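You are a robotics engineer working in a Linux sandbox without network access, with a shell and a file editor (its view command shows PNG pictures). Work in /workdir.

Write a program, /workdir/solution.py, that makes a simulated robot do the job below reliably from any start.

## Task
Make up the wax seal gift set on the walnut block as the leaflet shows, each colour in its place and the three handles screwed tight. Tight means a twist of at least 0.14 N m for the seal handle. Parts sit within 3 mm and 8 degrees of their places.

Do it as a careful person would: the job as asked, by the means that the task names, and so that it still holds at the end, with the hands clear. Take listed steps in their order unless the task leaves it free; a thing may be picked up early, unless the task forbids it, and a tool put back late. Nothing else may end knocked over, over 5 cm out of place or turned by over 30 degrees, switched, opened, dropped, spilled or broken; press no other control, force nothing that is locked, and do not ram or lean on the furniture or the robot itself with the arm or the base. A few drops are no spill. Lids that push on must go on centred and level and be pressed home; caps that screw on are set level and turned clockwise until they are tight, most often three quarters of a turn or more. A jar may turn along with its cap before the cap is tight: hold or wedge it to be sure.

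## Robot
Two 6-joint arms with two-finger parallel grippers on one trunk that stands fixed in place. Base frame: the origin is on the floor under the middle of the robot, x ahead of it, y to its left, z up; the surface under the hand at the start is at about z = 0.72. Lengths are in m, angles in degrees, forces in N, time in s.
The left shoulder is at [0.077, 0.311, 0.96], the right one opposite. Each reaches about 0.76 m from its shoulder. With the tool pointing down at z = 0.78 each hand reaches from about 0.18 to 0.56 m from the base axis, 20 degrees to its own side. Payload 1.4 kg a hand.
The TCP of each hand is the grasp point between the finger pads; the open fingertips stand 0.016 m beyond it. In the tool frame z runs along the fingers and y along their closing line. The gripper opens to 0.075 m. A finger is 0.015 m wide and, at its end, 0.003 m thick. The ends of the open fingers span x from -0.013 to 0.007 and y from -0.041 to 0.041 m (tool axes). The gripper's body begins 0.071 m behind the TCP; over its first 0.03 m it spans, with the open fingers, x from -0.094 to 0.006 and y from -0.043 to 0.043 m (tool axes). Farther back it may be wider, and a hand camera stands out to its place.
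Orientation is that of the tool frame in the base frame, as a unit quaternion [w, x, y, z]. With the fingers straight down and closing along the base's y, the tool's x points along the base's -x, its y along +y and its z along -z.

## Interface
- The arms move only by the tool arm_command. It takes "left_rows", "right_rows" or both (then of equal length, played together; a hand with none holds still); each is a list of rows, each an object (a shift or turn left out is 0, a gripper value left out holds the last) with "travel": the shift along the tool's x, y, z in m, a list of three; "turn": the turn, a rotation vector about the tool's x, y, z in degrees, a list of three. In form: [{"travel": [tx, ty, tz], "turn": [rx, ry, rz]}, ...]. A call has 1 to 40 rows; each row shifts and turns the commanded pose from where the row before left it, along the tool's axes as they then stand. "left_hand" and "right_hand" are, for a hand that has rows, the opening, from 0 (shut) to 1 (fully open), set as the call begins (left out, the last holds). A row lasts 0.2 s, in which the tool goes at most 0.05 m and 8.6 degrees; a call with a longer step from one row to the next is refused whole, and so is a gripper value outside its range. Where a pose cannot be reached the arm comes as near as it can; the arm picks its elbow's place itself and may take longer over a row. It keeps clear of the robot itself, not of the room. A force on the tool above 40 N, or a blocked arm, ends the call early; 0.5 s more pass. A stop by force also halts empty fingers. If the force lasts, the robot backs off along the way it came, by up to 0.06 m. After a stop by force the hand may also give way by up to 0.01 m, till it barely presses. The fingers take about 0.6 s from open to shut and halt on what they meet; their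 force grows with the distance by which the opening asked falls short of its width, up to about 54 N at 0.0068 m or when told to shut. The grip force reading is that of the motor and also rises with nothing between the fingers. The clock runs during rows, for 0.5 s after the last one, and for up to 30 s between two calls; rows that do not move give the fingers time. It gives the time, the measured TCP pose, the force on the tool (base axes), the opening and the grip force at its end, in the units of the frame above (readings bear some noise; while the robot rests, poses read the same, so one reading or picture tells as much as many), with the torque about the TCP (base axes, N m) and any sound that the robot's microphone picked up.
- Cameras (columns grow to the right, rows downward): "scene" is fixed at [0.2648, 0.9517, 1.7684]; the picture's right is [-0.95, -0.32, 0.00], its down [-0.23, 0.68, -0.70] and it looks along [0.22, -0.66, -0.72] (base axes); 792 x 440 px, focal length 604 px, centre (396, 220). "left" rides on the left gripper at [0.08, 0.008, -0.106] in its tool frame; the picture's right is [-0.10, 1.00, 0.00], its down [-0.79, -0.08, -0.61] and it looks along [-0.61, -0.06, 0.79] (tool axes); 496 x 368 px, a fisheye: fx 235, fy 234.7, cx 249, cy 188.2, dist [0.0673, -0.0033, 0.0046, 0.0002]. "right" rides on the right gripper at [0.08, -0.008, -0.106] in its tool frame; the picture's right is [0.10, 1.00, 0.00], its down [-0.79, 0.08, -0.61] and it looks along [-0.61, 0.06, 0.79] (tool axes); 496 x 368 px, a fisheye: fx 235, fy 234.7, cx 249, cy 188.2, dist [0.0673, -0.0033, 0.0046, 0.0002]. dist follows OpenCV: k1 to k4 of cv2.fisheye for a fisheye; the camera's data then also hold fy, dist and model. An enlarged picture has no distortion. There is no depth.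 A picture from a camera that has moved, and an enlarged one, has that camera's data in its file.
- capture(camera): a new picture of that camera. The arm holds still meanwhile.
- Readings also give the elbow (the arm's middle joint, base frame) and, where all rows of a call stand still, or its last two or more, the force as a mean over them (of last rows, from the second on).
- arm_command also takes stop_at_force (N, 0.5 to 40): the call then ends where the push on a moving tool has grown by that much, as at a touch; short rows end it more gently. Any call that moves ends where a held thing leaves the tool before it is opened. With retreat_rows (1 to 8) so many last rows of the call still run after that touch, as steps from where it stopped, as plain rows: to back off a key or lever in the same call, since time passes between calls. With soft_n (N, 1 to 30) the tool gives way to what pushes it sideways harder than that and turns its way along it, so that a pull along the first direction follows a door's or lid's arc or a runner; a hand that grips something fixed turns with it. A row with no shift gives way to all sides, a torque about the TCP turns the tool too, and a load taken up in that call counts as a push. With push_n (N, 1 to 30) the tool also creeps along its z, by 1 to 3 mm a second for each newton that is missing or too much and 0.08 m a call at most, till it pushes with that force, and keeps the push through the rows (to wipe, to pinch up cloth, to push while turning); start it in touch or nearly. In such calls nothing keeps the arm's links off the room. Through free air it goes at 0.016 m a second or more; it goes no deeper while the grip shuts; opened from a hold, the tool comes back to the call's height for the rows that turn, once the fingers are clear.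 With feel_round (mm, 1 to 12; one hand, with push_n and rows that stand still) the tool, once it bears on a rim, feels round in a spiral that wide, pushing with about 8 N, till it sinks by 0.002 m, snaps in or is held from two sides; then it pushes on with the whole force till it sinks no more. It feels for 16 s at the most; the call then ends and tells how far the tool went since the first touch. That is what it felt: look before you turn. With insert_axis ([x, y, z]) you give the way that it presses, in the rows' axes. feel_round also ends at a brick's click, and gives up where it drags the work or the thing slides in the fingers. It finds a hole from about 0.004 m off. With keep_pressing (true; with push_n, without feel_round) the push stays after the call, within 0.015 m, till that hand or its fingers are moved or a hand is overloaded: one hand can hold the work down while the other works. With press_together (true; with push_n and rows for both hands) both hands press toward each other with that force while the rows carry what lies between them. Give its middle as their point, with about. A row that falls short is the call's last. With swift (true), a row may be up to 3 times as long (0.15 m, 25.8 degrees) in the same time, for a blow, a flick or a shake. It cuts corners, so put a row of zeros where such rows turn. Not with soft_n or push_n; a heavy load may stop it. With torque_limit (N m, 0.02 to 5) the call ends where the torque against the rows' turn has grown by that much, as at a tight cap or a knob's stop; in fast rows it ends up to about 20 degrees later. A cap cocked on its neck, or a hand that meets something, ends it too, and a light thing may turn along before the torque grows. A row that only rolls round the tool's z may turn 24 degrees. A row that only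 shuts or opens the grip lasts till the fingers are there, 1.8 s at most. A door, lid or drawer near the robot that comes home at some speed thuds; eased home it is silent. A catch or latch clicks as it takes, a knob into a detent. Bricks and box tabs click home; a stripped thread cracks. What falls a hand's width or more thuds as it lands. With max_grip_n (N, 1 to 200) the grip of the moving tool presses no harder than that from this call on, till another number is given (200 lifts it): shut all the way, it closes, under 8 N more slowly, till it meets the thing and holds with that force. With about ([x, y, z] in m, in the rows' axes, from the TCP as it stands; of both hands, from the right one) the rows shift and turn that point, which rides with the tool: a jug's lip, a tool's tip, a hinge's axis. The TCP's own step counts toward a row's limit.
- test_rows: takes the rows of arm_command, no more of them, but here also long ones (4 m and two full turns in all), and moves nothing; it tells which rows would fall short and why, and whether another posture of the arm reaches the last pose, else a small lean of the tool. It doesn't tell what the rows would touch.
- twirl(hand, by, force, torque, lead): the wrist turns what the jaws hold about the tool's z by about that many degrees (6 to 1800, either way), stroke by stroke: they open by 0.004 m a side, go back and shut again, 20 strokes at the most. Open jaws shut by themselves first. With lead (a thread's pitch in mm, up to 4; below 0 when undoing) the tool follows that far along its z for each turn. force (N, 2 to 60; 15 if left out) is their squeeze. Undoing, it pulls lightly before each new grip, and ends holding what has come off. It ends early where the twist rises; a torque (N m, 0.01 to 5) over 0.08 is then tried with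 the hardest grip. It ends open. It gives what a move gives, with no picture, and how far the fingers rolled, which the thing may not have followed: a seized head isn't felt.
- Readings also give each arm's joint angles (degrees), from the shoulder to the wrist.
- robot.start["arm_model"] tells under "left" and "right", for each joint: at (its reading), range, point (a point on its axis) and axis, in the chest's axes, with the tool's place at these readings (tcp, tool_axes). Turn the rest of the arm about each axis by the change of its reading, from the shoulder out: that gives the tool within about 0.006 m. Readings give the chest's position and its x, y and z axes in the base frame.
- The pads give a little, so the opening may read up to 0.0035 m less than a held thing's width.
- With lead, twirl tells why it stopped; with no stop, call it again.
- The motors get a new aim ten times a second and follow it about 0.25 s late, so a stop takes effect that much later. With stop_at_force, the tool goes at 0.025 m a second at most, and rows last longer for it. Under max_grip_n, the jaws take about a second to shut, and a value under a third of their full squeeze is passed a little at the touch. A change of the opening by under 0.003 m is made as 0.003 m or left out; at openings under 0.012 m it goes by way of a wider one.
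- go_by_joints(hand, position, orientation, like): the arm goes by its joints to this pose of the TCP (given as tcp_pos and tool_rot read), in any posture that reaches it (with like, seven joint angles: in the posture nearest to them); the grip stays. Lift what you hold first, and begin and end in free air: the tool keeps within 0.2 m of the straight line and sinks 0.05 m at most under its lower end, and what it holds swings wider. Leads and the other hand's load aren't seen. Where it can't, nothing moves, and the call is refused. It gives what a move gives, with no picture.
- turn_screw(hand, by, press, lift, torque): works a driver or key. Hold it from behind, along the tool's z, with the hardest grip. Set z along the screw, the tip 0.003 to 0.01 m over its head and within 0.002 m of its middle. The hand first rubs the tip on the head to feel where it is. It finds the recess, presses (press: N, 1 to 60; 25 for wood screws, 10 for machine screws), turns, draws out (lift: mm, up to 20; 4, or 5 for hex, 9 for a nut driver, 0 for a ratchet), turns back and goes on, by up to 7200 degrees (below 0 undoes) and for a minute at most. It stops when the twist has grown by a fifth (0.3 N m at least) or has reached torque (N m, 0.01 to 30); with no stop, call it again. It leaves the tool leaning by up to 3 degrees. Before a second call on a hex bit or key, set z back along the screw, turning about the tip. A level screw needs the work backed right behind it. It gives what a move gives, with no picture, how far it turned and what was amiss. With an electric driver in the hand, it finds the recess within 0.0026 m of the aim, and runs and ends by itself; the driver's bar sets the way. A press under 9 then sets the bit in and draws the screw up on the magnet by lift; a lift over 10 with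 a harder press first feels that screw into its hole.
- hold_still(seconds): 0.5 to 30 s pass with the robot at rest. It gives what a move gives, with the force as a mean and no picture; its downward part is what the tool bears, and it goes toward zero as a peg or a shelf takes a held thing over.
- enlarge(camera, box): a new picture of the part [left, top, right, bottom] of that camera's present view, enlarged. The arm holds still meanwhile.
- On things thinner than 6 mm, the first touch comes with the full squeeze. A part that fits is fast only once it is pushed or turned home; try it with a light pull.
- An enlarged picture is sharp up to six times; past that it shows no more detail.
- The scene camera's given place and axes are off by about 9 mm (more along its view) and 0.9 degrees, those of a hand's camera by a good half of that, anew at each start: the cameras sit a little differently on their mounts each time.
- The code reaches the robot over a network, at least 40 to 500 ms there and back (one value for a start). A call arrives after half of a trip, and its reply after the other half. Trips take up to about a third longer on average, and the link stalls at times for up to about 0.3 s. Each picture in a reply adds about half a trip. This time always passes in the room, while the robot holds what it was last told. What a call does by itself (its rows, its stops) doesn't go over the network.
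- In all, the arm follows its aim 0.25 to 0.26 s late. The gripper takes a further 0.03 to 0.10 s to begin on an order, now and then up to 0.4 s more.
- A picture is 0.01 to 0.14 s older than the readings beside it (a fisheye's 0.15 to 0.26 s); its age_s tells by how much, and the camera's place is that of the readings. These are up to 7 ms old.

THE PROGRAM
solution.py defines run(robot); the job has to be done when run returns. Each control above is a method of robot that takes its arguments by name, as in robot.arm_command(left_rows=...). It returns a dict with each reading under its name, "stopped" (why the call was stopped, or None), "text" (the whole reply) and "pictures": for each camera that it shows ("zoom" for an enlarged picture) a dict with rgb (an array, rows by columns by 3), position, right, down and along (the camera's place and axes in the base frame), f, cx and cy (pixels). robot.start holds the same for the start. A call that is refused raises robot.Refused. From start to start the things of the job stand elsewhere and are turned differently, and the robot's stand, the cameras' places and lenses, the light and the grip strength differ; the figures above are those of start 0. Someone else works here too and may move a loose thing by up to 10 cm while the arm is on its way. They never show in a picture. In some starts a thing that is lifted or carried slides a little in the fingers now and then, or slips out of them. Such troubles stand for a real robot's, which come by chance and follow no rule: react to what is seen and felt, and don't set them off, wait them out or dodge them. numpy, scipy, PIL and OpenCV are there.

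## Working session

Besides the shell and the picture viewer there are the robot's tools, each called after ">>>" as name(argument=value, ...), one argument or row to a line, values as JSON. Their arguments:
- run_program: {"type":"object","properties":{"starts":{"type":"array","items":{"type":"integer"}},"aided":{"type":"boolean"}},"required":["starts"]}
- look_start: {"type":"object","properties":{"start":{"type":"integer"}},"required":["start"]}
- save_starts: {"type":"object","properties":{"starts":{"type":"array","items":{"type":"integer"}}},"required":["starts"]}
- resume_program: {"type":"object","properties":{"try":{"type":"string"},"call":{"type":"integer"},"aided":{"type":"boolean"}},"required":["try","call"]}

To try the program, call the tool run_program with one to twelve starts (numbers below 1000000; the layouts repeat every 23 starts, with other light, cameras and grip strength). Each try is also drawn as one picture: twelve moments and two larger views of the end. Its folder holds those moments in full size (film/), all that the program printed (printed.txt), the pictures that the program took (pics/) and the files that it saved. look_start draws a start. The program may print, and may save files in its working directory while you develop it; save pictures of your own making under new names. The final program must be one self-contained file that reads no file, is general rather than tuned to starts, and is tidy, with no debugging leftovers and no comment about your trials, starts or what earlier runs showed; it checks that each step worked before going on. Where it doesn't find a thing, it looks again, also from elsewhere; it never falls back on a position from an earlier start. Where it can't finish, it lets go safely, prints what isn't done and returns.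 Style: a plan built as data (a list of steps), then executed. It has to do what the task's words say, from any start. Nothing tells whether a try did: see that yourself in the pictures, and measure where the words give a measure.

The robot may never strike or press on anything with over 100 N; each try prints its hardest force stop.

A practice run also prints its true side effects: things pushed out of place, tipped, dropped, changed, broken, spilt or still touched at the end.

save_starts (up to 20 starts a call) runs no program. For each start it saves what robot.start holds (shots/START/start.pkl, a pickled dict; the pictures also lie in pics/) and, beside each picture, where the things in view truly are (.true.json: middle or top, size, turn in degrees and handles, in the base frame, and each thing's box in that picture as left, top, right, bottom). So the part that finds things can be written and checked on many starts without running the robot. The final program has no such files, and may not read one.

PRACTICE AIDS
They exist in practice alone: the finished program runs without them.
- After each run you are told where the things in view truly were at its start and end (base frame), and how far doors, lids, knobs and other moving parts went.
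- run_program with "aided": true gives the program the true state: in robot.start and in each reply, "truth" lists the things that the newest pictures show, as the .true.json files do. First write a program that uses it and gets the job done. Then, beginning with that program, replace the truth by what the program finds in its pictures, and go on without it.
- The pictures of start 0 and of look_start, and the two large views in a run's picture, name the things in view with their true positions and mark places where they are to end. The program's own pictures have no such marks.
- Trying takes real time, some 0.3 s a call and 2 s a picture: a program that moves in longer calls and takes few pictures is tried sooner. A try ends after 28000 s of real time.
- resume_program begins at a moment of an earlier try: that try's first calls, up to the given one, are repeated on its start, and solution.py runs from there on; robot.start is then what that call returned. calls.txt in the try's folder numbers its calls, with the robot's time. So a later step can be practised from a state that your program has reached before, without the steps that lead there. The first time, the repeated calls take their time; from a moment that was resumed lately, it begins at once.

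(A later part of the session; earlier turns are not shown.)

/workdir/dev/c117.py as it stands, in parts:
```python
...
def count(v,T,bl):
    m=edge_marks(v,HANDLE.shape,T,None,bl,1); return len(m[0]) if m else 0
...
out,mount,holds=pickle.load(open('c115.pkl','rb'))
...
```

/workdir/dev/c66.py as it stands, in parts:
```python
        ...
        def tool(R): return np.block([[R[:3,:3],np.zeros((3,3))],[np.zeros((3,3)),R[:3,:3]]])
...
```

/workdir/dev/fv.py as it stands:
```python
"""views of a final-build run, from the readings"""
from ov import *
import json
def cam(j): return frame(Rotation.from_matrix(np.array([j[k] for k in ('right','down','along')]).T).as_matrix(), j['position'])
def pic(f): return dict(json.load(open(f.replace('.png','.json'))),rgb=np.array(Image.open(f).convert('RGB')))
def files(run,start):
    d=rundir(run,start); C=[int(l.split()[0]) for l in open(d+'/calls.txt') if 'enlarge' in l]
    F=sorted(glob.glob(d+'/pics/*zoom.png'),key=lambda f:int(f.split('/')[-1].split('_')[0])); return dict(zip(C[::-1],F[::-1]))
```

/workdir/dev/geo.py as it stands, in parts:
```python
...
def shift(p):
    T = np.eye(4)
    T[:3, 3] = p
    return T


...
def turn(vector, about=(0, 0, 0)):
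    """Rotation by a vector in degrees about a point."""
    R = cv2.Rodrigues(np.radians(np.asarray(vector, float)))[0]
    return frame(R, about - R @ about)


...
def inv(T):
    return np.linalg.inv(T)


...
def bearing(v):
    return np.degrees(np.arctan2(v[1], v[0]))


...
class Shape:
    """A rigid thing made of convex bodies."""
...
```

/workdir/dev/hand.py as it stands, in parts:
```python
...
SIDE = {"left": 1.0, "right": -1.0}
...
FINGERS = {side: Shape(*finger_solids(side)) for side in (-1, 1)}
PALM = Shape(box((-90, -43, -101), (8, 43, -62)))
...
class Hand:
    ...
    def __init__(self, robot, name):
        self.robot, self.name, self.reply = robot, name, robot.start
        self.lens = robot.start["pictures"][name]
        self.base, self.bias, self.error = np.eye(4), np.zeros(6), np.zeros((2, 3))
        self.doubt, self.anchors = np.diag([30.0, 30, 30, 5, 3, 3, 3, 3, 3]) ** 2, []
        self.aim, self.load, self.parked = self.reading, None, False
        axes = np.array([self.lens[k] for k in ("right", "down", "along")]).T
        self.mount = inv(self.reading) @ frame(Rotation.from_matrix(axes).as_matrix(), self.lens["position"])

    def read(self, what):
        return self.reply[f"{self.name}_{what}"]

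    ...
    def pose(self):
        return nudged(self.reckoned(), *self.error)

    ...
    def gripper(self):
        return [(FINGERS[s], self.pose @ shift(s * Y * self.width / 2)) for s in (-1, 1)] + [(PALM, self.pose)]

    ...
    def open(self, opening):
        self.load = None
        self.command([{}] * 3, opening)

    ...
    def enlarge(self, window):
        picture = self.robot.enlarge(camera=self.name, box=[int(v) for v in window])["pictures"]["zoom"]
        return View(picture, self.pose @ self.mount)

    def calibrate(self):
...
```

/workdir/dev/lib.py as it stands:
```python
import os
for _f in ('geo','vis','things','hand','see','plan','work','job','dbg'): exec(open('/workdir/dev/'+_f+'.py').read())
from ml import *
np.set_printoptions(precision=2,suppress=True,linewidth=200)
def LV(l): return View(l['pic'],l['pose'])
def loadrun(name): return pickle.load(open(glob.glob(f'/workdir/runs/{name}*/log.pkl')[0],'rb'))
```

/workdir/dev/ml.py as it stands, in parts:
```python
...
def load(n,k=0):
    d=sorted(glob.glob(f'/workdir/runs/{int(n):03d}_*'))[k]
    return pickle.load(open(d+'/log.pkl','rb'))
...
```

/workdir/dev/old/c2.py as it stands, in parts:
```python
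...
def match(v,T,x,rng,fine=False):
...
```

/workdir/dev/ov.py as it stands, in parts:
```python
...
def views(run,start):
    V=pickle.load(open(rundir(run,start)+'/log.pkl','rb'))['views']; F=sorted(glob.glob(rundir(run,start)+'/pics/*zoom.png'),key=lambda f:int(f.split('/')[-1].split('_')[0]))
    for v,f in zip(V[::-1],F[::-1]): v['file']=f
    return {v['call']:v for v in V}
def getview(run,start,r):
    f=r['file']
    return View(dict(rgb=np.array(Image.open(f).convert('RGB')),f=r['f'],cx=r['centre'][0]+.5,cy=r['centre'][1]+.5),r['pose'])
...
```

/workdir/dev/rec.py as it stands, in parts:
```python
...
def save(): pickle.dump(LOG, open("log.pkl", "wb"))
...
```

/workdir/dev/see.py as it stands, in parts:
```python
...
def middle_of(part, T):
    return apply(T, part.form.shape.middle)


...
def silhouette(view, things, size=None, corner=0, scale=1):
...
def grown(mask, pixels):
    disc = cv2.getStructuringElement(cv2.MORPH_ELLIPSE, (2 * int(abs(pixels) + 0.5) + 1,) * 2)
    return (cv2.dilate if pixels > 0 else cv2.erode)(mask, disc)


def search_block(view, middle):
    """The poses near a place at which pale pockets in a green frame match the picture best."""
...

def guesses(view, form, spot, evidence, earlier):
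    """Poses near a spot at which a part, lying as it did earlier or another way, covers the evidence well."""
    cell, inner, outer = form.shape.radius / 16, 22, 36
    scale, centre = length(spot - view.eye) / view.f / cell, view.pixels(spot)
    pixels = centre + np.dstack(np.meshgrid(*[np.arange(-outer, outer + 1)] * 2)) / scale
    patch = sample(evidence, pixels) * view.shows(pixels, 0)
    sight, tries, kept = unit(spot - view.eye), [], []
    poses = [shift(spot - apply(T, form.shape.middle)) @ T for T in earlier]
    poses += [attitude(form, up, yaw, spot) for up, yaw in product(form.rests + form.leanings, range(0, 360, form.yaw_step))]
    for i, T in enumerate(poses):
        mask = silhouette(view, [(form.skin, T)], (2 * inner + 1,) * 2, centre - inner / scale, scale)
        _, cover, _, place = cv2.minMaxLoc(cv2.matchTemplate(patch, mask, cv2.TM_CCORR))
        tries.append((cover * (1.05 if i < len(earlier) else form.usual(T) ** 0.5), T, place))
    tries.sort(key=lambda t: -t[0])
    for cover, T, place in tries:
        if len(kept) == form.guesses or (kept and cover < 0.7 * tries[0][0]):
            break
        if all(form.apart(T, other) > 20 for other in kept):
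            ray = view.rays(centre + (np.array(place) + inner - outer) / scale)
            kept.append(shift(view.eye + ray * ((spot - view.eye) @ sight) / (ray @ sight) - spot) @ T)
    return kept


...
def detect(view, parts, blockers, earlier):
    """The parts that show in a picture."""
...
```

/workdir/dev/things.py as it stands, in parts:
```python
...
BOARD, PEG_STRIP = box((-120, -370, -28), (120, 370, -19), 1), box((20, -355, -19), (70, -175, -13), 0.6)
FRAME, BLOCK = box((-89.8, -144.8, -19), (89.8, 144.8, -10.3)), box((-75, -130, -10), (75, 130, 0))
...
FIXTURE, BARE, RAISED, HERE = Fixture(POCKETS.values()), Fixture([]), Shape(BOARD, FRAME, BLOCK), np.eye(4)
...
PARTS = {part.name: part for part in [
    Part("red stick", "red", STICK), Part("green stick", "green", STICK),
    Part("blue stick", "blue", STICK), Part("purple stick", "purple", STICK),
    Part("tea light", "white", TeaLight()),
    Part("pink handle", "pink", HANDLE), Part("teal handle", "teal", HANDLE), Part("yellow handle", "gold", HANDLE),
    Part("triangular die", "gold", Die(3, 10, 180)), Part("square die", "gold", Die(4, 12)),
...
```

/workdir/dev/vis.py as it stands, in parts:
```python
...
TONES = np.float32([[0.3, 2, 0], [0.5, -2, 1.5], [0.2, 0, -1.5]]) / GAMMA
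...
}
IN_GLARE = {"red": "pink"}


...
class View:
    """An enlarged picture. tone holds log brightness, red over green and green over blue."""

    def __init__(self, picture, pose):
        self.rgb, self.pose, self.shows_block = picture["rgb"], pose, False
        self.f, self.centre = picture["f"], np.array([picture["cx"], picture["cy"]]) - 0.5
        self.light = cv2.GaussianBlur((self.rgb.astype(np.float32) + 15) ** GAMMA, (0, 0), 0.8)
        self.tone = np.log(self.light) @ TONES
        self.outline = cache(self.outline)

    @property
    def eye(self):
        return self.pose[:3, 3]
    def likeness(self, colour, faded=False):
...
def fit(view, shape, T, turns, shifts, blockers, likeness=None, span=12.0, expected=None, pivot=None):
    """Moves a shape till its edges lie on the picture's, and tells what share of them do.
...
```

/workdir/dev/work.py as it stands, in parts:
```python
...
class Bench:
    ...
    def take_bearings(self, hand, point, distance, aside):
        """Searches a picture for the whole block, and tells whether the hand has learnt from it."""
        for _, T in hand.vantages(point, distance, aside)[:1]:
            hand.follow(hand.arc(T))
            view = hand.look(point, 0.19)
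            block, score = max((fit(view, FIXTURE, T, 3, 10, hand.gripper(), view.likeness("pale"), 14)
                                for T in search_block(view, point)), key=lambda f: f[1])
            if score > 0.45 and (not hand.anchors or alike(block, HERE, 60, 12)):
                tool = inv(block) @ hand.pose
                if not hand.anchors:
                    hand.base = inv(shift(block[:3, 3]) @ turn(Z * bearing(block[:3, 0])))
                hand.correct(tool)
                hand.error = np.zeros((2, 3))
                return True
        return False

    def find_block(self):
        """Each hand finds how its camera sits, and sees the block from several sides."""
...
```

```bash
cd /workdir/dev; python3 - <<'E'
import re
def sub(f,a,b):
    s=open(f).read(); assert s.count(a)==1,(f,a,s.count(a)); open(f,'w').write(s.replace(a,b))
sub('vis.py','''IN_GLARE = {"red": "pink"}
''','''CORK, IN_GLARE = (0.54, 0.62), {"red": "pink"}
''')
sub('vis.py','''    """An enlarged picture. tone holds log brightness, red over green and green over blue."""

    def __init__(self, picture, pose):
''','''    """An enlarged picture. tone holds log brightness, red over green and green over blue, less the camera's colour cast."""

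    def __init__(self, picture, pose, cast=(0, 0)):
''')
sub('vis.py','''        self.tone = np.log(self.light) @ TONES
''','''        self.tone = np.log(self.light) @ TONES - np.float32([0, *cast])
''')
sub('see.py','''def guesses(view, form''','''def colour_casts(view, block, blockers):
    """How far the bare cork round the block is from its own colour in a picture, pixel by pixel."""
    covered = grown(silhouette(view, [(Shape(FRAME, BLOCK, PEG_STRIP), block), *blockers]), 8)
    bare = grown(silhouette(view, [(Shape(BOARD), block)]), -5) > covered
    return (np.log(view.light[bare]) @ TONES)[:, 1:] - CORK


def guesses(view, form''')
sub('hand.py','''        self.aim, self.load, self.parked = self.reading, None, False
''','''        self.aim, self.load, self.parked = self.reading, None, False
        self.casts = np.zeros((1, 2))
''')
sub('hand.py','''        return View(picture, self.pose @ self.mount)
''','''        return View(picture, self.pose @ self.mount, np.median(self.casts, 0))
''')
sub('work.py','''        """Searches a picture for the whole block, and tells whether the hand has learnt from it."""
''','''        """Searches a picture for the whole block. From it a hand learns where it is, and its camera's colour cast."""
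''')
sub('work.py','''                tool = inv(block) @ hand.pose
                if not hand.anchors:
''','''                tool = inv(block) @ hand.pose
                hand.casts = np.r_[hand.casts, colour_casts(view, block, hand.gripper())[::50]]
                if not hand.anchors:
''')
sub('work.py','''                hand.error = np.zeros((2, 3))
                return True
        return False

    def find_block''','''                hand.error = np.zeros((2, 3))

    def find_block''')
E
grep -n "take_bearings" *.py | grep -v "^c[0-9]"; cat tr.py | head -120; grep -n enlarge /workdir/runs/059_start314/calls.txt | head -24 | cut -c1-160
```

```text
work.py:138:    def take_bearings(self, hand, point, distance, aside):
work.py:165:                    self.take_bearings(hand, point, 0.42, aside)
work.py:169:                self.take_bearings(hand, np.zeros(3), distance, aside * SIDE[hand.name])


# ---- development tracing
import pickle, time, base64, traceback
np.set_printoptions(precision=1, suppress=True, linewidth=250)
_T = dict(calls=0, t=0, truth=None, views=[], marks=[], f=open("trace.txt", "w", buffering=1), t0=time.process_time())
def note(*a): print("%3d %4.0f" % (_T["calls"], _T["t"]), *a, file=_T["f"])
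def _p(T): return "%s r%s" % (T[:3, 3] * 1000, turn_of(T))
class Recorder:
    def __init__(s, robot):
        s.robot, s.start, s.Refused = robot, robot.start, robot.Refused
        if RESUME:
            s.start = s.hold_still(seconds=.5)
            s.start["pictures"] = {n: s.capture(camera=n)["pictures"][n] for n in SIDE}
    def __getattr__(s, k):
        def call(**a):
            r = getattr(s.robot, k)(**a); _T["calls"] += 1; _T["t"] = r.get("time_s", _T["t"])
            if "truth" in r: _T["truth"] = [t for t in r["truth"] if "size" in t]
            if k == "arm_command":
                h = "left" if "left_rows" in a else "right"; F = np.array(r[h + "_contact_force"])
                odd = [l for l in r["text"].split("\n") if ":" not in l[:26] or any(w in l.lower() for w in ("sound", "hear", "short", "reach"))]
                odd = [l for l in odd if l.strip() and "joints allow" not in l]
                if r["stopped"] or odd or length(F) > 12: note("  !", h, "F", F, r["stopped"] or "", " | ".join(odd)[:260])
            return r
        return call
def _wrap(cls, name, after=None, before=None):
    f = getattr(cls, name)
    def g(self, *a, **k):
        b = before(self, *a, **k) if before else None
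        r = f(self, *a, **k)
        if after: after(r, b, self, *a, **k)
        return r
    setattr(cls, name, g)
def _view(v, b, h, window):
    v.rec = dict(call=_T["calls"], hand=h.name, window=list(window), pose=v.pose, f=v.f, centre=v.centre, items=[], truth=_T["truth"], reading=h.reading, base=h.base, bias=h.bias, mount=h.mount, width=h.width, joints=h.read("joint angles"), error=h.error, load=h.load and (h.load.part.name, h.load.hold))
    _T["views"].append(v.rec)
_wrap(Hand, "enlarge", _view)
_wrap(Hand, "calibrate", lambda r, b, h: note("calibrate", h.name, r, _p(inv(b) @ h.mount)), lambda h: h.mount)
_localise, _fit = localise, fit
def fit(*a, **k):
    r = _fit(*a, **k); _T["q"] = max(_T.get("q", 0), r[1]); return r
def localise(view, tool, point, placed, blockers):
    _T["q"] = 0; T, shown = _localise(view, tool, point, placed, blockers); r, p = offset(tool, T)
    if _T["q"]: note("   loc q%.2f shown%.2f" % (_T["q"], shown), r, p * 1000)
    view.rec["loc"], view.rec["shown"], view.rec["blockers"], view.rec["point"] = _T["q"], shown, len(blockers), point
    view.rec["placed"] = dict(_T["bench"].placed)
    if shown: view.rec["pose"] = T @ view.rec["mount"]
    return T, shown
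_wrap(Bench, "__init__", lambda r, b, s, robot: _T.update(bench=s))
_orient = orient
def orient(view, tool, *a):
    _T["q"] = 0; r = _orient(view, tool, *a); _T["oriented"] = r and (_T["q"], tool); return r
def _observed(v, b, s, h, *a, **k):
    v.rec["pose"] = v.pose
    if _T.get("oriented"): note("   board q%.2f" % _T["oriented"][0], offset(_T["oriented"][1], h.pose)[0], offset(_T["oriented"][1], h.pose)[1] * 1000)
    _T["oriented"] = None
_wrap(Bench, "observe", _observed)
def _learnt(r, b, h, tool, *a, **k):
    if len(h.anchors) > b[0]: note("   anchor", h.name, len(h.anchors), "innov", b[1][0], b[1][1] * 1000, "bias", h.bias, "base", inv(h.base)[:3, 3] * 1000)
_wrap(Hand, "correct", _learnt, lambda h, tool, *a, **k: (len(h.anchors), offset(h.reckoned(), tool)))
_detect = detect
def detect(view, *a):
    S = _detect(view, *a); view.rec["items"] += [(s.part.name, s.pose, s.score) for s in S]
    note("   see", "; ".join("%s %.2f %s t%.0f" % (s.part.name[:9], s.score, (middle_of(s.part, s.pose) * 1000).round().astype(int), angle(s.pose[:3, 2], Z)) + (" " + _near(s.part, s.pose)) * bool(s.distance < .3 and s.score > .4) for s in S))
    return S
_refit, _astray = refit, astray
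def refit(view, part, T, *a, **k):
    r = _refit(view, part, T, *a, **k)
    view.rec["items"].append((part.name, *r)); d = offset(T @ shift(part.form.shape.middle), r[0] @ shift(part.form.shape.middle))
    note("   fit", part.name, "q%.2f" % r[1], "at", r[0][:3, 3] * 1000, "t%.1f" % angle(r[0][:3, 2], Z), "moved", d[0], d[1] * 1000, _near(part, r[0]))
    return r
_inf = in_fingers
def in_fingers(view, part, *a, **k):
    r = _inf(view, part, *a, **k)
    if r[0] is not view.rec["items"][-1][1]: view.rec["items"].append((part.name, *r)); note("   fit", part.name, "q%.2f" % r[1], "at", r[0][:3, 3] * 1000, "t%.1f" % angle(r[0][:3, 2], Z), "chosen", _near(part, r[0]))
    return r
def astray(*a):
    r = _T["astray"] = _astray(*a); return r
def _near(part, T):
    if not _T["truth"]: return ""
    B = [t for v in _T["views"] for t in v["truth"] or [] if "walnut" in t["name"]]
    if not B: return ""
    o = np.array(B[0]["centre"]) + [0, 0, .01]; c = middle_of(part, T)
    t = min([t for t in _T["truth"] if part.name.split()[-1] in t["name"]], key=lambda t: length(t["centre"] - o - c), default=None)
    return "" if t is None else "TRUE%s t%s" % (((t["centre"] - o - c) * 1000).round().astype(int), t["tilt"])
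def _take(k, b, R, T, sur):
    G = T @ k.grip
    if isinstance(k, Rake): return note(" RAKE", k.hand.name, "cost %.1f n%d lean%.0f room%.0f" % (k.cost, len(k.path), angle(G[:3, 2], -Z), k.hand.room(G)), "at", middle_of(PARTS["pink handle"], T) * 1000)
    note(" take", k.hand.name, "MAKESHIFT" * int(k.makeshift), "cost %.1f w%.0f open%.0f lean%.0f roll%.0f skew%.0f room%.0f" % (k.cost, k.width * 1000, k.opening * 1000, angle(G[:3, 2], -Z), angle(G[:3, 1], Z) - 90, length(offset(k.grip, k.hold)[0]), k.hand.room(G)))
_wrap(Route, "take", _take)
_wrap(Bench, "draw_near", lambda r, *a: note(" DRAWN"))
_wrap(Route, "put", lambda r, *a, **k: note(" put", r[1], r[0] is not None and _p(r[0])))
_wrap(Hand, "shut", lambda r, b, h, f: note("  shut w%.1f g%s" % (h.width * 1000, h.read("finger_force")), "F", h.read("contact_force")))
_wrap(Bench, "sits", lambda r, b, s, v, h, n, *a: note(" sits", n, r, "%.1f" % (_T.get("astray", 0) * 1000)))
_wrap(Bench, "stroke", lambda r, b, s, n, d: note(" stroke", r[0].name, len(r[1]) * 6, "lean%.0f" % angle(r[1][0][:3, 2], -Z)))
_wrap(Bench, "examine", lambda r, b, s, h, n, d: note("  gap %.1f" % ((s.placed[n][2, 3] - s.placed[d][2, 3] - SCREWED_HOME) * 1000), "err", h.error[1] * 1000, "F", h.read("contact_force"), "M", h.read("wrist_torque")))
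def _settled(r, b, h):
    d = length(h.reading[:3, 3] - b[0][:3, 3]) * 1000; _T.setdefault("settles", []).append((_T["calls"] - b[1], d))
    if _T["calls"] - b[1] > 2 or d > 3: note("   settle", h.name, _T["calls"] - b[1], "%.1f" % d, np.array(h.read("joint angles")).round().astype(int))
_wrap(Hand, "settle", _settled, lambda h: (h.reading, _T["calls"]))
_wrap(Hand, "follow", lambda r, b, h, poses, *a, **k: k.get("pressing") and note("  pressed", offset(poses[-1], h.pose)[1] * 1000, offset(poses[-1], h.pose)[0], "F", h.read("contact_force"), "M", h.read("wrist_torque"), "w%.1f" % (h.width * 1000)))
_wrap(Hand, "follow", lambda r, b, h, poses, *a, **k: h.load and len(poses) == 3 and not k and note("  lag", offset(poses[-1], h.pose)[1] * 1000))
_hc = highest_corner
def highest_corner(*a):
    r = _hc(*a); note("  corner %.1f" % (r * 1000)); return r
import sys
_wrap(Bench, "recover", None, lambda s: note("RECOVER", "" if isinstance(sys.exc_info()[1], Setback) else "CRASH " + traceback.format_exc()))
_init = Setback.__init__
def _said(s, *a):
    note("SETBACK", *a); _init(s, *a); _T["setbacks"] = _T.get("setbacks", 0) + 1
    if _T["setbacks"] > LIMIT: raise _Enough
class _Enough(BaseException): pass
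Setback.__init__ = _said
def _state(b):
    return dict(hands=[dict(mount=h.mount, base=h.base, error=h.error, bias=h.bias, doubt=h.doubt, aim=h.aim, anchors=list(h.anchors), parked=h.parked) for h in b.hands], sightings=[(s.part.name, s.pose, s.score, s.distance) for s in b.sightings], placed=dict(b.placed))
_attempt = attempt
def attempt(bench, step, *a, **k):
    i = PLAN.index(step)
    if RESUME:
        S = pickle.loads(base64.b64decode(RESUME))
5:5 8.6 s enlarge
8:8 15.2 s enlarge
11:11 22.2 s enlarge
14:14 30.4 s enlarge
18:18 38.4 s enlarge
21:21 46.6 s enlarge
25:25 54.4 s enlarge
29:29 62.9 s enlarge
32:32 69.8 s enlarge
37:37 84.3 s enlarge
40:40 90.9 s enlarge
43:43 96.3 s enlarge
46:46 101.8 s enlarge
49:49 107.6 s enlarge
54:54 121.2 s enlarge
57:57 130.0 s enlarge
60:60 137.0 s enlarge
66:66 150.8 s enlarge
69:69 155.7 s enlarge
78:78 169.5 s enlarge
81:81 175.0 s enlarge
84:84 178.6 s enlarge
87:87 182.6 s enlarge
91:91 188.9 s enlarge
```

```bash
cd /workdir/dev; cat > c128.py <<'E'
"""casts from bearing views of final runs"""
from fv import *
import gc
def casts(run,start,verbose=True):
    F=files(run,start); C=sorted(F); out={}; point=None
    for c in C[:12]:
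        p=pic(F[c]); pose=cam(p); v=View(p,pose)
        if abs(pose[1,3])>.38 and pose[2,3]>1.03 and c in (C[0],C[5]): continue
        name='left' if c<C[5] else 'right'
        if c>C[9]: break
        pt=np.array([.54,.03*SIDE[name],.748]) if point is None else point
        block,score=max((fit(v,FIXTURE,T,3,10,[],v.likeness('pale'),14) for T in search_block(v,pt)),key=lambda f:f[1])
        if score<.45: print('  ',c,'low',score); continue
        point=block[:3,3]
        k=colour_casts(v,block,[])
        if verbose: print('  ',c,name,'%.2f'%score,len(k),np.median(k,0).round(3),np.percentile(k[:,0],[10,90]))
        out.setdefault(name,[]).append(k[::50])
    return {n:np.median(np.concatenate(k),0) for n,k in out.items()}
if __name__=='__main__':
    for s in sys.argv[2:]:
        print(s,casts(int(sys.argv[1]),s),flush=True); gc.collect()
E
time OMP_NUM_THREADS=1 python3 c128.py 59 314 304 308 305
```

```text
   8 left 0.74 39317 [0.23 0.12] [0.2  0.26]
   11 left 0.74 49346 [0.23 0.1 ] [0.2  0.28]
   14 left 0.66 41182 [0.22 0.09] [0.18 0.34]
   18 left 0.72 29468 [0.21 0.08] [0.18 0.25]
   25 right 0.60 81878 [0.12 0.08] [0.09 0.16]
   29 right 0.64 31509 [0.1  0.04] [-0.03  0.13]
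   32 right 0.76 35042 [0.1 0. ] [0.04 0.14]
   37 right 0.75 69987 [0.25 0.12] [0.22 0.44]
314 {'left': array([0.22, 0.1 ]), 'right': array([0.13, 0.07])}
   9 left 0.66 86143 [0.06 0.04] [0.01 0.1 ]
   13 left 0.74 40546 [0.04 0.03] [0.   0.08]
   16 left 0.66 27732 [0.03 0.01] [-0.01  0.07]
   20 left 0.69 29170 [ 0.02 -0.01] [-0.    0.06]
   26 right 0.73 50538 [0.12 0.03] [0.08 0.16]
   31 right 0.74 46226 [0.11 0.02] [0.08 0.15]
   34 right 0.73 43849 [0.11 0.  ] [-0.24  0.15]
   37 right 0.74 37364 [ 0.1 -0. ] [-0.28  0.14]
304 {'left': array([0.04, 0.02]), 'right': array([0.11, 0.02])}
   9 left 0.65 57395 [-0.1  -0.05] [-0.14 -0.07]
   12 left 0.74 45535 [-0.1  -0.05] [-0.13 -0.06]
   15 left 0.61 33896 [-0.12 -0.07] [-0.18 -0.09]
   18 left 0.66 28901 [-0.12 -0.09] [-0.15 -0.05]
   24 right 0.75 50317 [-0.03 -0.03] [-0.06  0.22]
   27 right 0.75 43448 [-0.04 -0.04] [-0.08 -0.  ]
   31 right 0.73 35679 [-0.05 -0.06] [-0.08 -0.01]
   34 right 0.76 35324 [-0.04 -0.05] [-0.08 -0.01]
308 {'left': array([-0.11, -0.06]), 'right': array([-0.04, -0.05])}
   8 left 0.72 46539 [0.03 0.03] [-0.01  0.06]
   11 left 0.74 44934 [0.03 0.02] [-0.01  0.06]
   14 left 0.68 33004 [0.01 0.01] [-0.04  0.05]
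   18 left 0.70 28763 [ 0.01 -0.  ] [-0.02  0.04]
   24 right 0.70 70600 [-0.1   0.01] [-0.12 -0.07]
   27 right 0.73 47524 [-0.11 -0.02] [-0.14 -0.07]
   31 right 0.72 35159 [-0.13 -0.05] [-0.19 -0.08]
   35 right 0.73 37631 [-0.12 -0.05] [-0.51 -0.09]
305 {'left': array([0.02, 0.02]), 'right': array([-0.11, -0.02])}
real	0m58.557s
user	0m58.277s
sys	0m0.122s
```

```bash
cd /workdir/dev; cat > c129.py <<'E'
"""c129.py OUT usecast: detect on recorded search views, with or without the cast"""
import sys,gc,re
from ov import *
out,use=sys.argv[1],int(sys.argv[2])
K=pickle.load(open('/tmp/t2.pkl','rb'))
R={}
for run in (47,48,50):
  for d in sorted(glob.glob('/workdir/runs/%03d_start*'%run)):
    if not os.path.exists(d+'/log.pkl'): continue
    start=d.split('start')[-1]; V=views(run,start)
    calls=[int(l.split()[0]) for l in open(d+'/trace.txt') if re.match(r'\s*\d+\s+\d+\s+see',l) and ('tea l' in l or int(l.split()[0])%3==0)]
    for c in calls:
        if c not in V: continue
        r=V[c]; k=K.get((start,r['hand']),{}).get('cork')
        if k is None: continue
        v=getview(0,0,r); tool=v.pose@inv(r['mount']); placed=r.get('placed',{})
        if use: v.tone=v.tone-np.float32([0,*(np.median(k,0)[1:]-CORK)])
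        B=[(FINGERS[s],tool@shift(s*Y*r['width']/2)) for s in (-1,1)]+[(PALM,tool)]+[(PARTS[n].form.shape,T) for n,T in placed.items()]
        R[run,start,c]=[(s.part.name,s.pose,float(s.score),float(s.distance)) for s in detect(v,[p for p in PARTS.values() if p.name not in placed],B,[])]
        del v; gc.collect()
    pickle.dump(R,open(out,'wb')); print(run,start,len(R),flush=True)
E
cat > c130.py <<'E'
from fv import *
F=files(59,314); C=sorted(F)
p=pic(F[8]); v=View(p,cam(p)); block,score=max((fit(v,FIXTURE,T,3,10,[],v.likeness('pale'),14) for T in search_block(v,np.array([.54,.03,.748]))),key=lambda f:f[1])
block=shift(block[:3,3])@turn(Z*bearing(block[:3,0]))
for c in (40,183,212):
    p=pic(F[c])
    for cast in ((0,0),(.22,.1)):
        v=View(p,inv(block)@cam(p),cast)
        print(c,cast,[(s.part.name,round(float(s.score),2),(middle_of(s.part,s.pose)*1000).round().astype(int).tolist()) for s in detect(v,list(PARTS.values()),[],[])])
E
OMP_NUM_THREADS=1 python3 c130.py
(OMP_NUM_THREADS=1 python3 c129.py /tmp/r_old.pkl 0 >/tmp/o0.txt 2>&1 &) ; (OMP_NUM_THREADS=1 python3 c129.py /tmp/r_new.pkl 1 >/tmp/o1.txt 2>&1 &); ls /workdir/shots | wc -l; ls /workdir/shots/0 /workdir/shots/0/pics; cat /workdir/shots/0/pics/000_scene.true.json | head -c 3000
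```

```text
40 (0, 0) [('red stick', 0.53, [83, 251, -9])]
40 (0.22, 0.1) [('red stick', 0.53, [81, 250, -10]), ('tea light', 0.76, [43, 372, -10]), ('square die', 0.15, [-20, 381, -15]), ('triangular die', 0.17, [10, 382, -12])]
183 (0, 0) []
183 (0.22, 0.1) [('tea light', 0.76, [42, 371, -10])]
212 (0, 0) []
212 (0.22, 0.1) [('tea light', 0.77, [42, 372, -10]), ('tea light', 0.24, [263, 170, -20]), ('triangular die', 0.15, [-26, 386, -15])]
34
/workdir/shots/0:
pics
start.pkl

/workdir/shots/0/pics:
000_left.json
000_left.png
000_left.true.json
000_right.json
000_right.png
000_right.true.json
000_scene.json
000_scene.png
000_scene.true.json
{"time_s": 0.0, "things": [{"name": "square seal die", "centre": [0.613, -0.254, 0.741], "size": [0.024, 0.024, 0.025], "yaw": 72.0, "tilt": 0, "foot_top_z": [0.729, 0.754], "box": [412, 145, 425, 158]}, {"name": "hexagonal seal die", "centre": [0.413, -0.155, 0.741], "size": [0.031, 0.027, 0.025], "yaw": 159.0, "tilt": 0, "foot_top_z": [0.729, 0.754], "box": [478, 185, 490, 199]}, {"name": "triangular seal die", "centre": [0.627, -0.07, 0.741], "size": [0.035, 0.03, 0.025], "yaw": -99.0, "tilt": 0, "foot_top_z": [0.729, 0.754], "box": [385, 190, 399, 204]}, {"name": "sealing wax stick", "centre": [0.577, 0.241, 0.736], "size": [0.013, 0.09, 0.015], "yaw": 92.0, "tilt": 0, "foot_top_z": [0.729, 0.744], "box": [344, 289, 371, 300]}, {"name": "sealing wax stick", "centre": [0.608, 0.33, 0.736], "size": [0.013, 0.09, 0.015], "yaw": 32.0, "tilt": 0, "foot_top_z": [0.729, 0.744], "box": [328, 308, 342, 349]}, {"name": "sealing wax stick", "centre": [0.516, 0.423, 0.726], "size": [0.013, 0.09, 0.015], "yaw": -143.0, "tilt": 90, "foot_top_z": [0.72, 0.733], "box": [340, 368, 382, 399]}, {"name": "sealing wax stick", "centre": [0.456, 0.225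, 0.736], "size": [0.013, 0.09, 0.015], "yaw": -112.0, "tilt": 0, "foot_top_z": [0.729, 0.744], "box": [436, 311, 441, 322]}, {"name": "tea light", "centre": [0.399, 0.154, 0.737], "size": [0.038, 0.038, 0.016], "yaw": -70.0, "tilt": 0, "foot_top_z": [0.729, 0.745]}, {"name": "seal handle", "centre": [0.459, -0.295, 0.741], "size": [0.027, 0.027, 0.075], "yaw": -10.0, "tilt": 83, "foot_top_z": [0.719, 0.763], "box": [470, 141, 488, 164]}, {"name": "seal handle", "centre": [0.646, -0.311, 0.736], "size": [0.027, 0.027, 0.075], "yaw": 4.0, "tilt": 97, "foot_top_z": [0.718, 0.754], "box": [399, 131, 427, 141]}, {"name": "seal handle", "centre": [0.503, -0.213, 0.743], "size": [0.027, 0.027, 0.075], "yaw": -177.0, "tilt": 81, "foot_top_z": [0.724, 0.762], "box": [440, 160, 470, 175]}, {"name": "walnut gift block", "centre": [0.515, 0.025, 0.738], "size": [0.26, 0.15, 0.019], "yaw": -90.0, "tilt": 0, "foot_top_z": [0.729, 0.748], "box": [373, 186, 469, 269]}, {"name": "seal set kit board", "centre": [0.515, 0.025, 0.732], "size": [0.74, 0.24, 0.024], "yaw": -90.0, "tilt": 0, "foot_top_z": [0.72, 0.744], "box": [310, 132, 506, 384]}]}
```

```bash
cd /workdir; ls shots | tr '\n' ' '; ls runs/059_start304 runs/059_start304/pics | head -30; ls; python3 - <<'E'
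from PIL import Image
import numpy as np
ims=[Image.open(f'/workdir/shots/{s}/pics/000_scene.png').convert('RGB').crop((180,60,620,440)) for s in range(12)]
W=Image.new('RGB',(440*4,380*3))
for i,im in enumerate(ims): W.paste(im,(440*(i%4),380*(i//4)))
W.save('/tmp/l.png')
E
```

```text
0 1 10 11 2 23 25 27 28 280 286 29 3 30 32 33 34 4 46 47 48 49 5 50 51 52 53 54 55 56 6 7 8 9 runs/059_start304:
calls.txt
film
film.png
pics
printed.txt
solution.py

runs/059_start304/pics:
000_left.json
000_left.png
000_right.json
000_right.png
000_scene.json
000_scene.png
007_zoom.json
007_zoom.png
011_zoom.json
011_zoom.png
016_zoom.json
016_zoom.png
020_zoom.json
020_zoom.png
025_zoom.json
025_zoom.png
029_zoom.json
029_zoom.png
033_zoom.json
033_zoom.png
039_zoom.json
dev
pics
runs
shots
solution.py
start0
```

View /tmp/l.png

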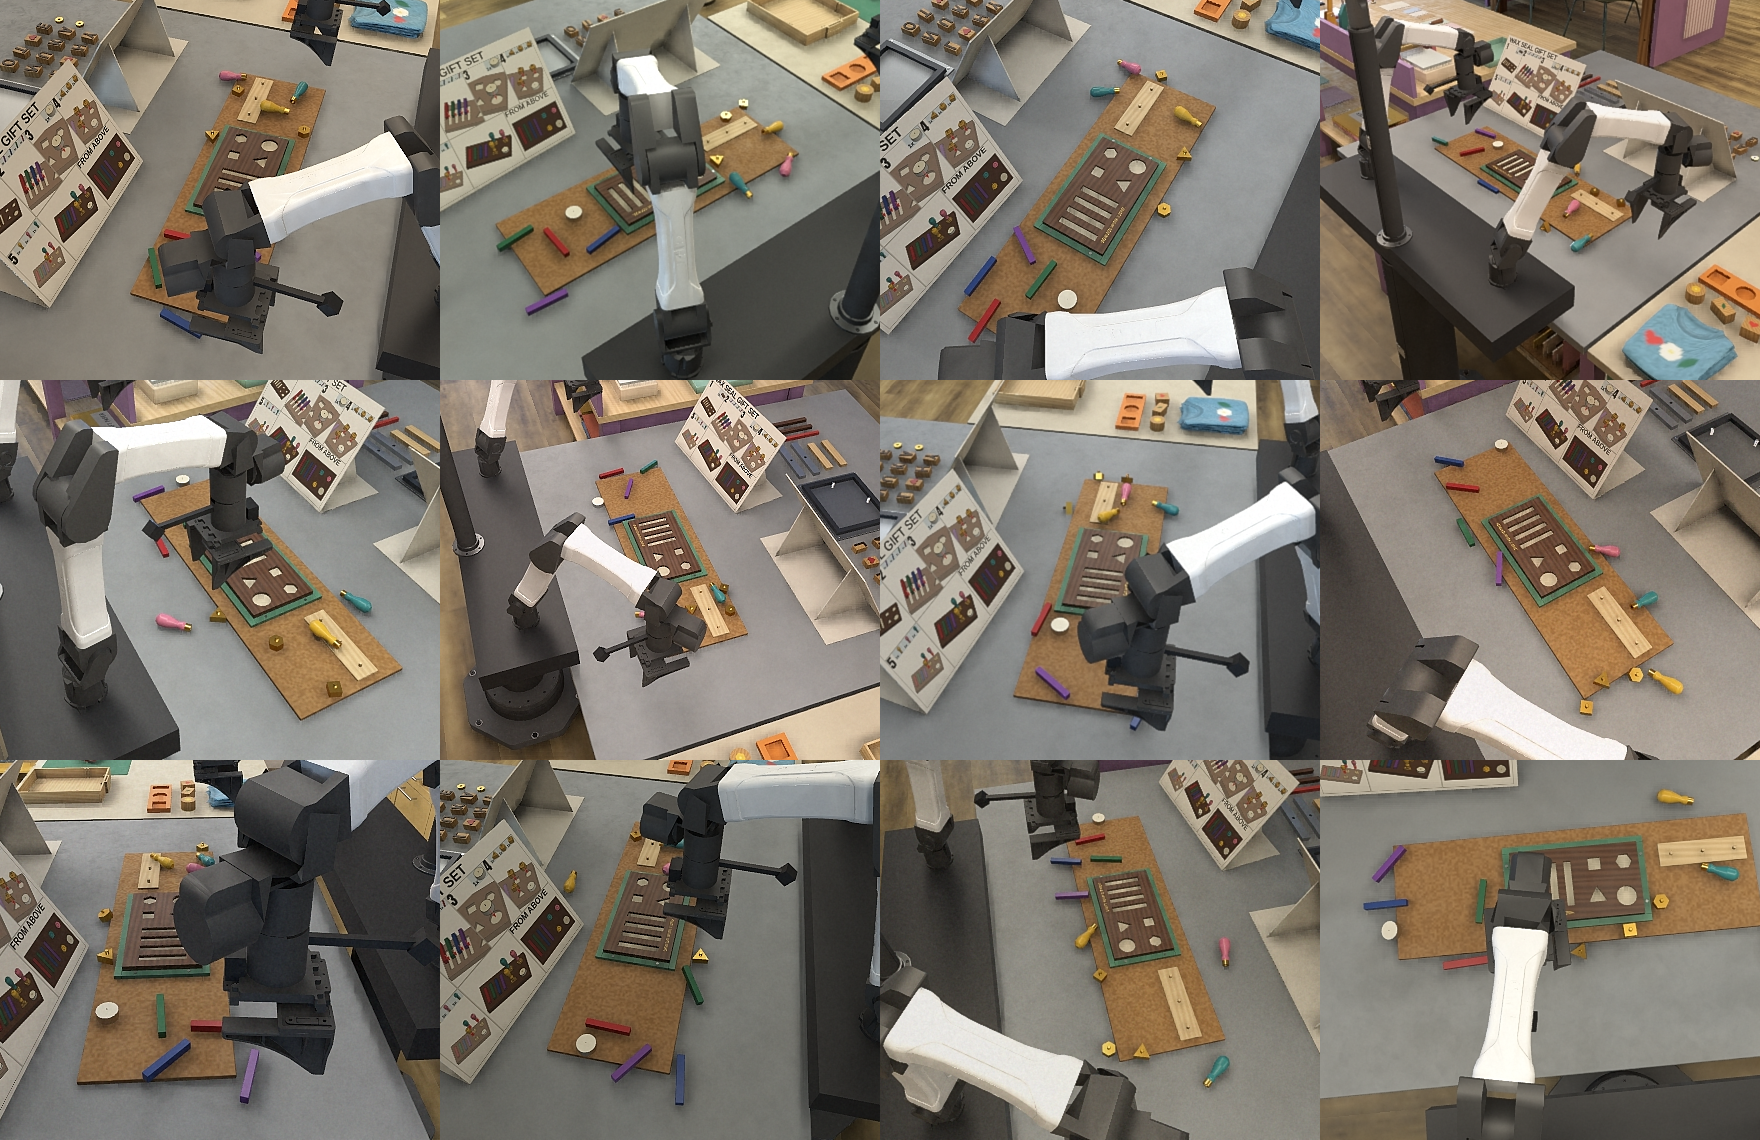

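```bash
cd /workdir; cat /tmp/o0.txt /tmp/o1.txt
```

```text
47 220 16
47 221 26
47 222 47
47 223 64
47 220 16
47 221 26
47 222 47
47 223 64
```

```bash
cd /workdir; ls pics | head; cat > dev/c131.py <<'E'
import cv2,numpy as np,glob
from PIL import Image
up=lambda im:cv2.resize(im,None,fx=3,fy=3,interpolation=cv2.INTER_CUBIC)
ref=up(np.array(Image.open('/workdir/shots/9/pics/000_scene.png').convert('RGB')))
Image.fromarray(ref).save('/tmp/ref.png')
E
OMP_NUM_THREADS=1 python3 dev/c131.py
```

```text
(no output)
```

View /tmp/ref.png

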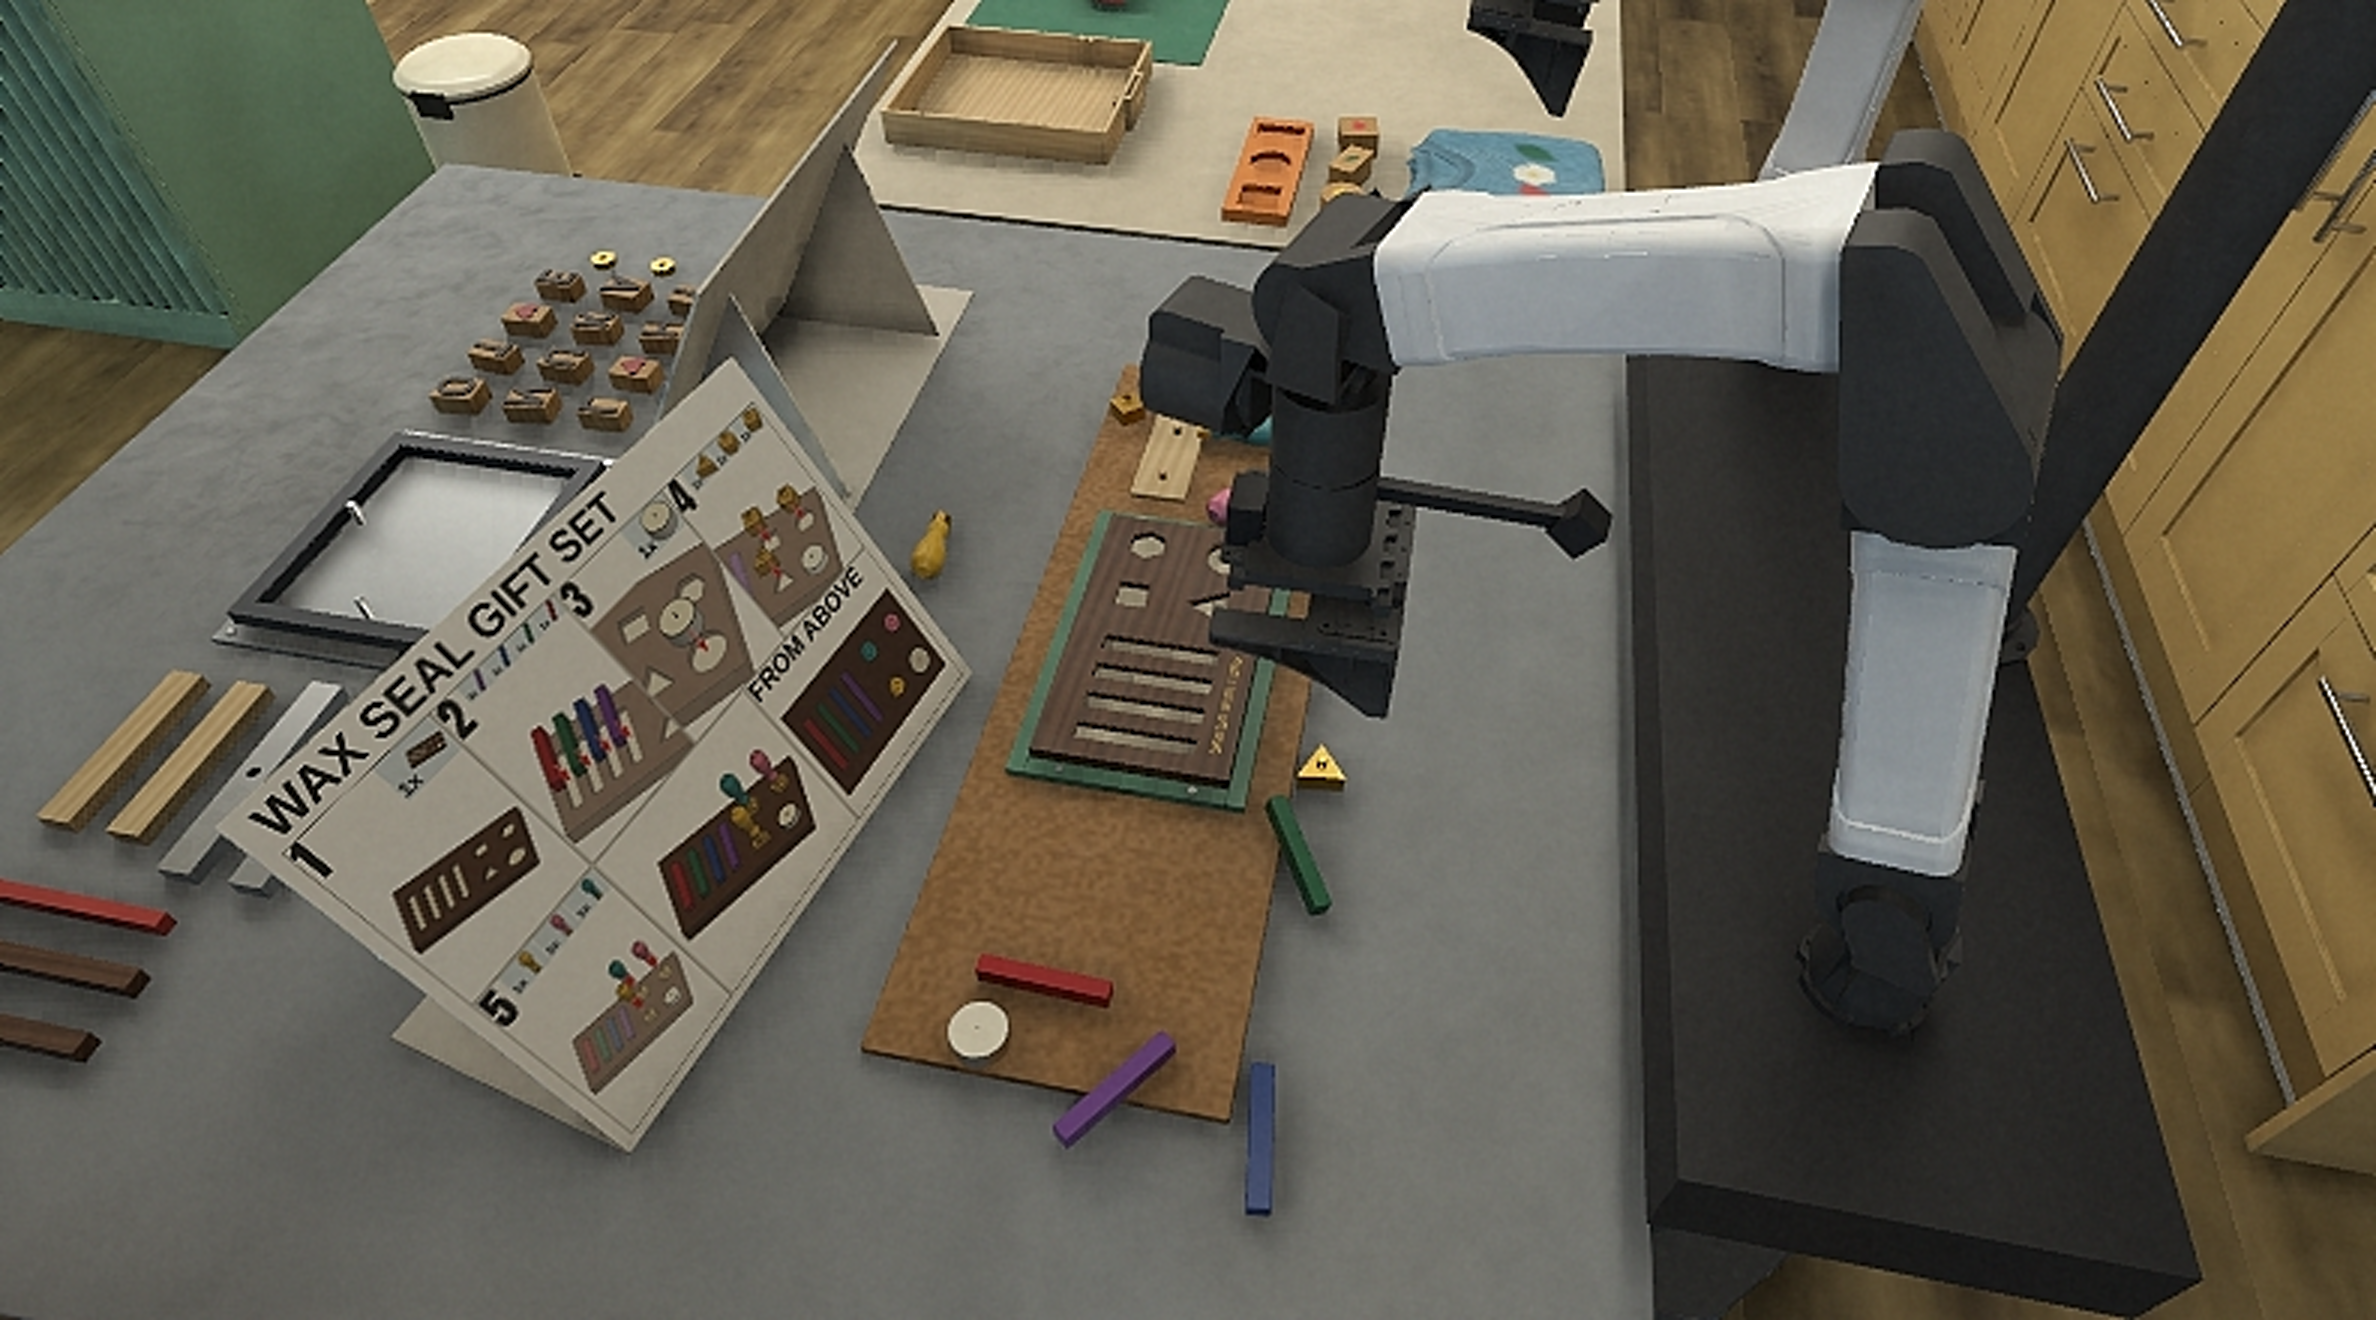

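```bash
cd /workdir; cat > dev/c131.py <<'E'
import cv2,numpy as np,glob
from PIL import Image,ImageDraw
up=lambda im:cv2.resize(im,None,fx=2,fy=2,interpolation=cv2.INTER_CUBIC)
load=lambda f:up(np.array(Image.open(f).convert('RGB')))
ref=load('/workdir/shots/9/pics/000_scene.png')
Q=np.float32([[216,826],[730,358],[972,676],[630,1150]])*2/3; D=np.float32([[0,0],[400,0],[400,280],[0,280]])
flat=cv2.warpPerspective(ref,cv2.getPerspectiveTransform(Q,D),(400,280))
S=cv2.SIFT_create(contrastThreshold=.02); g=lambda im:cv2.cvtColor(im,cv2.COLOR_RGB2GRAY)
K,De=[],[]
for sx,sy,sh in ((1,1,0),(1,.6,0),(.6,1,0),(1,.8,.5),(1,.8,-.5)):
    A=np.float32([[sx,sh,150],[0,sy,0]]); k,d=S.detectAndCompute(g(cv2.warpAffine(flat,A,(720,300),borderMode=cv2.BORDER_REPLICATE)),None)
    Ai=cv2.invertAffineTransform(A); K+=[Ai@[*p.pt,1] for p in k]; De.append(d)
K=np.float32(K); De=np.concatenate(De)
files={}
for f in sorted(glob.glob('/workdir/runs/05[1-9]_start*/pics/000_scene.png')+glob.glob('/workdir/runs/04[4-8]_start*/pics/000_scene.png')): files.setdefault(int(f.split('start')[1].split('/')[0])%23,[]).append(f)
W=Image.new('RGB',(400*5,280*5))
for L in range(23):
    best=(0,None,None)
    for f in files[L][-3:]:
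        im=load(f); k,d=S.detectAndCompute(g(im),None)
        m=[a for a,b in cv2.BFMatcher().knnMatch(De,d,k=2) if a.distance<.78*b.distance]
        if len(m)<8: continue
        H,inl=cv2.findHomography(np.float32([k[a.trainIdx].pt for a in m]),K[[a.queryIdx for a in m]],cv2.RANSAC,4)
        if H is not None and inl.sum()>best[0]: best=(int(inl.sum()),cv2.warpPerspective(im,H,(400,280)),f)
    if best[0]:
        t=Image.fromarray(best[1]); ImageDraw.Draw(t).text((2,2),'%d n%d'%(L,best[0]),fill=(255,0,0)); W.paste(t,(400*(L%5),280*(L//5)))
W.save('/tmp/l.png')
E
OMP_NUM_THREADS=1 python3 dev/c131.py
```

```text
(no output)
```

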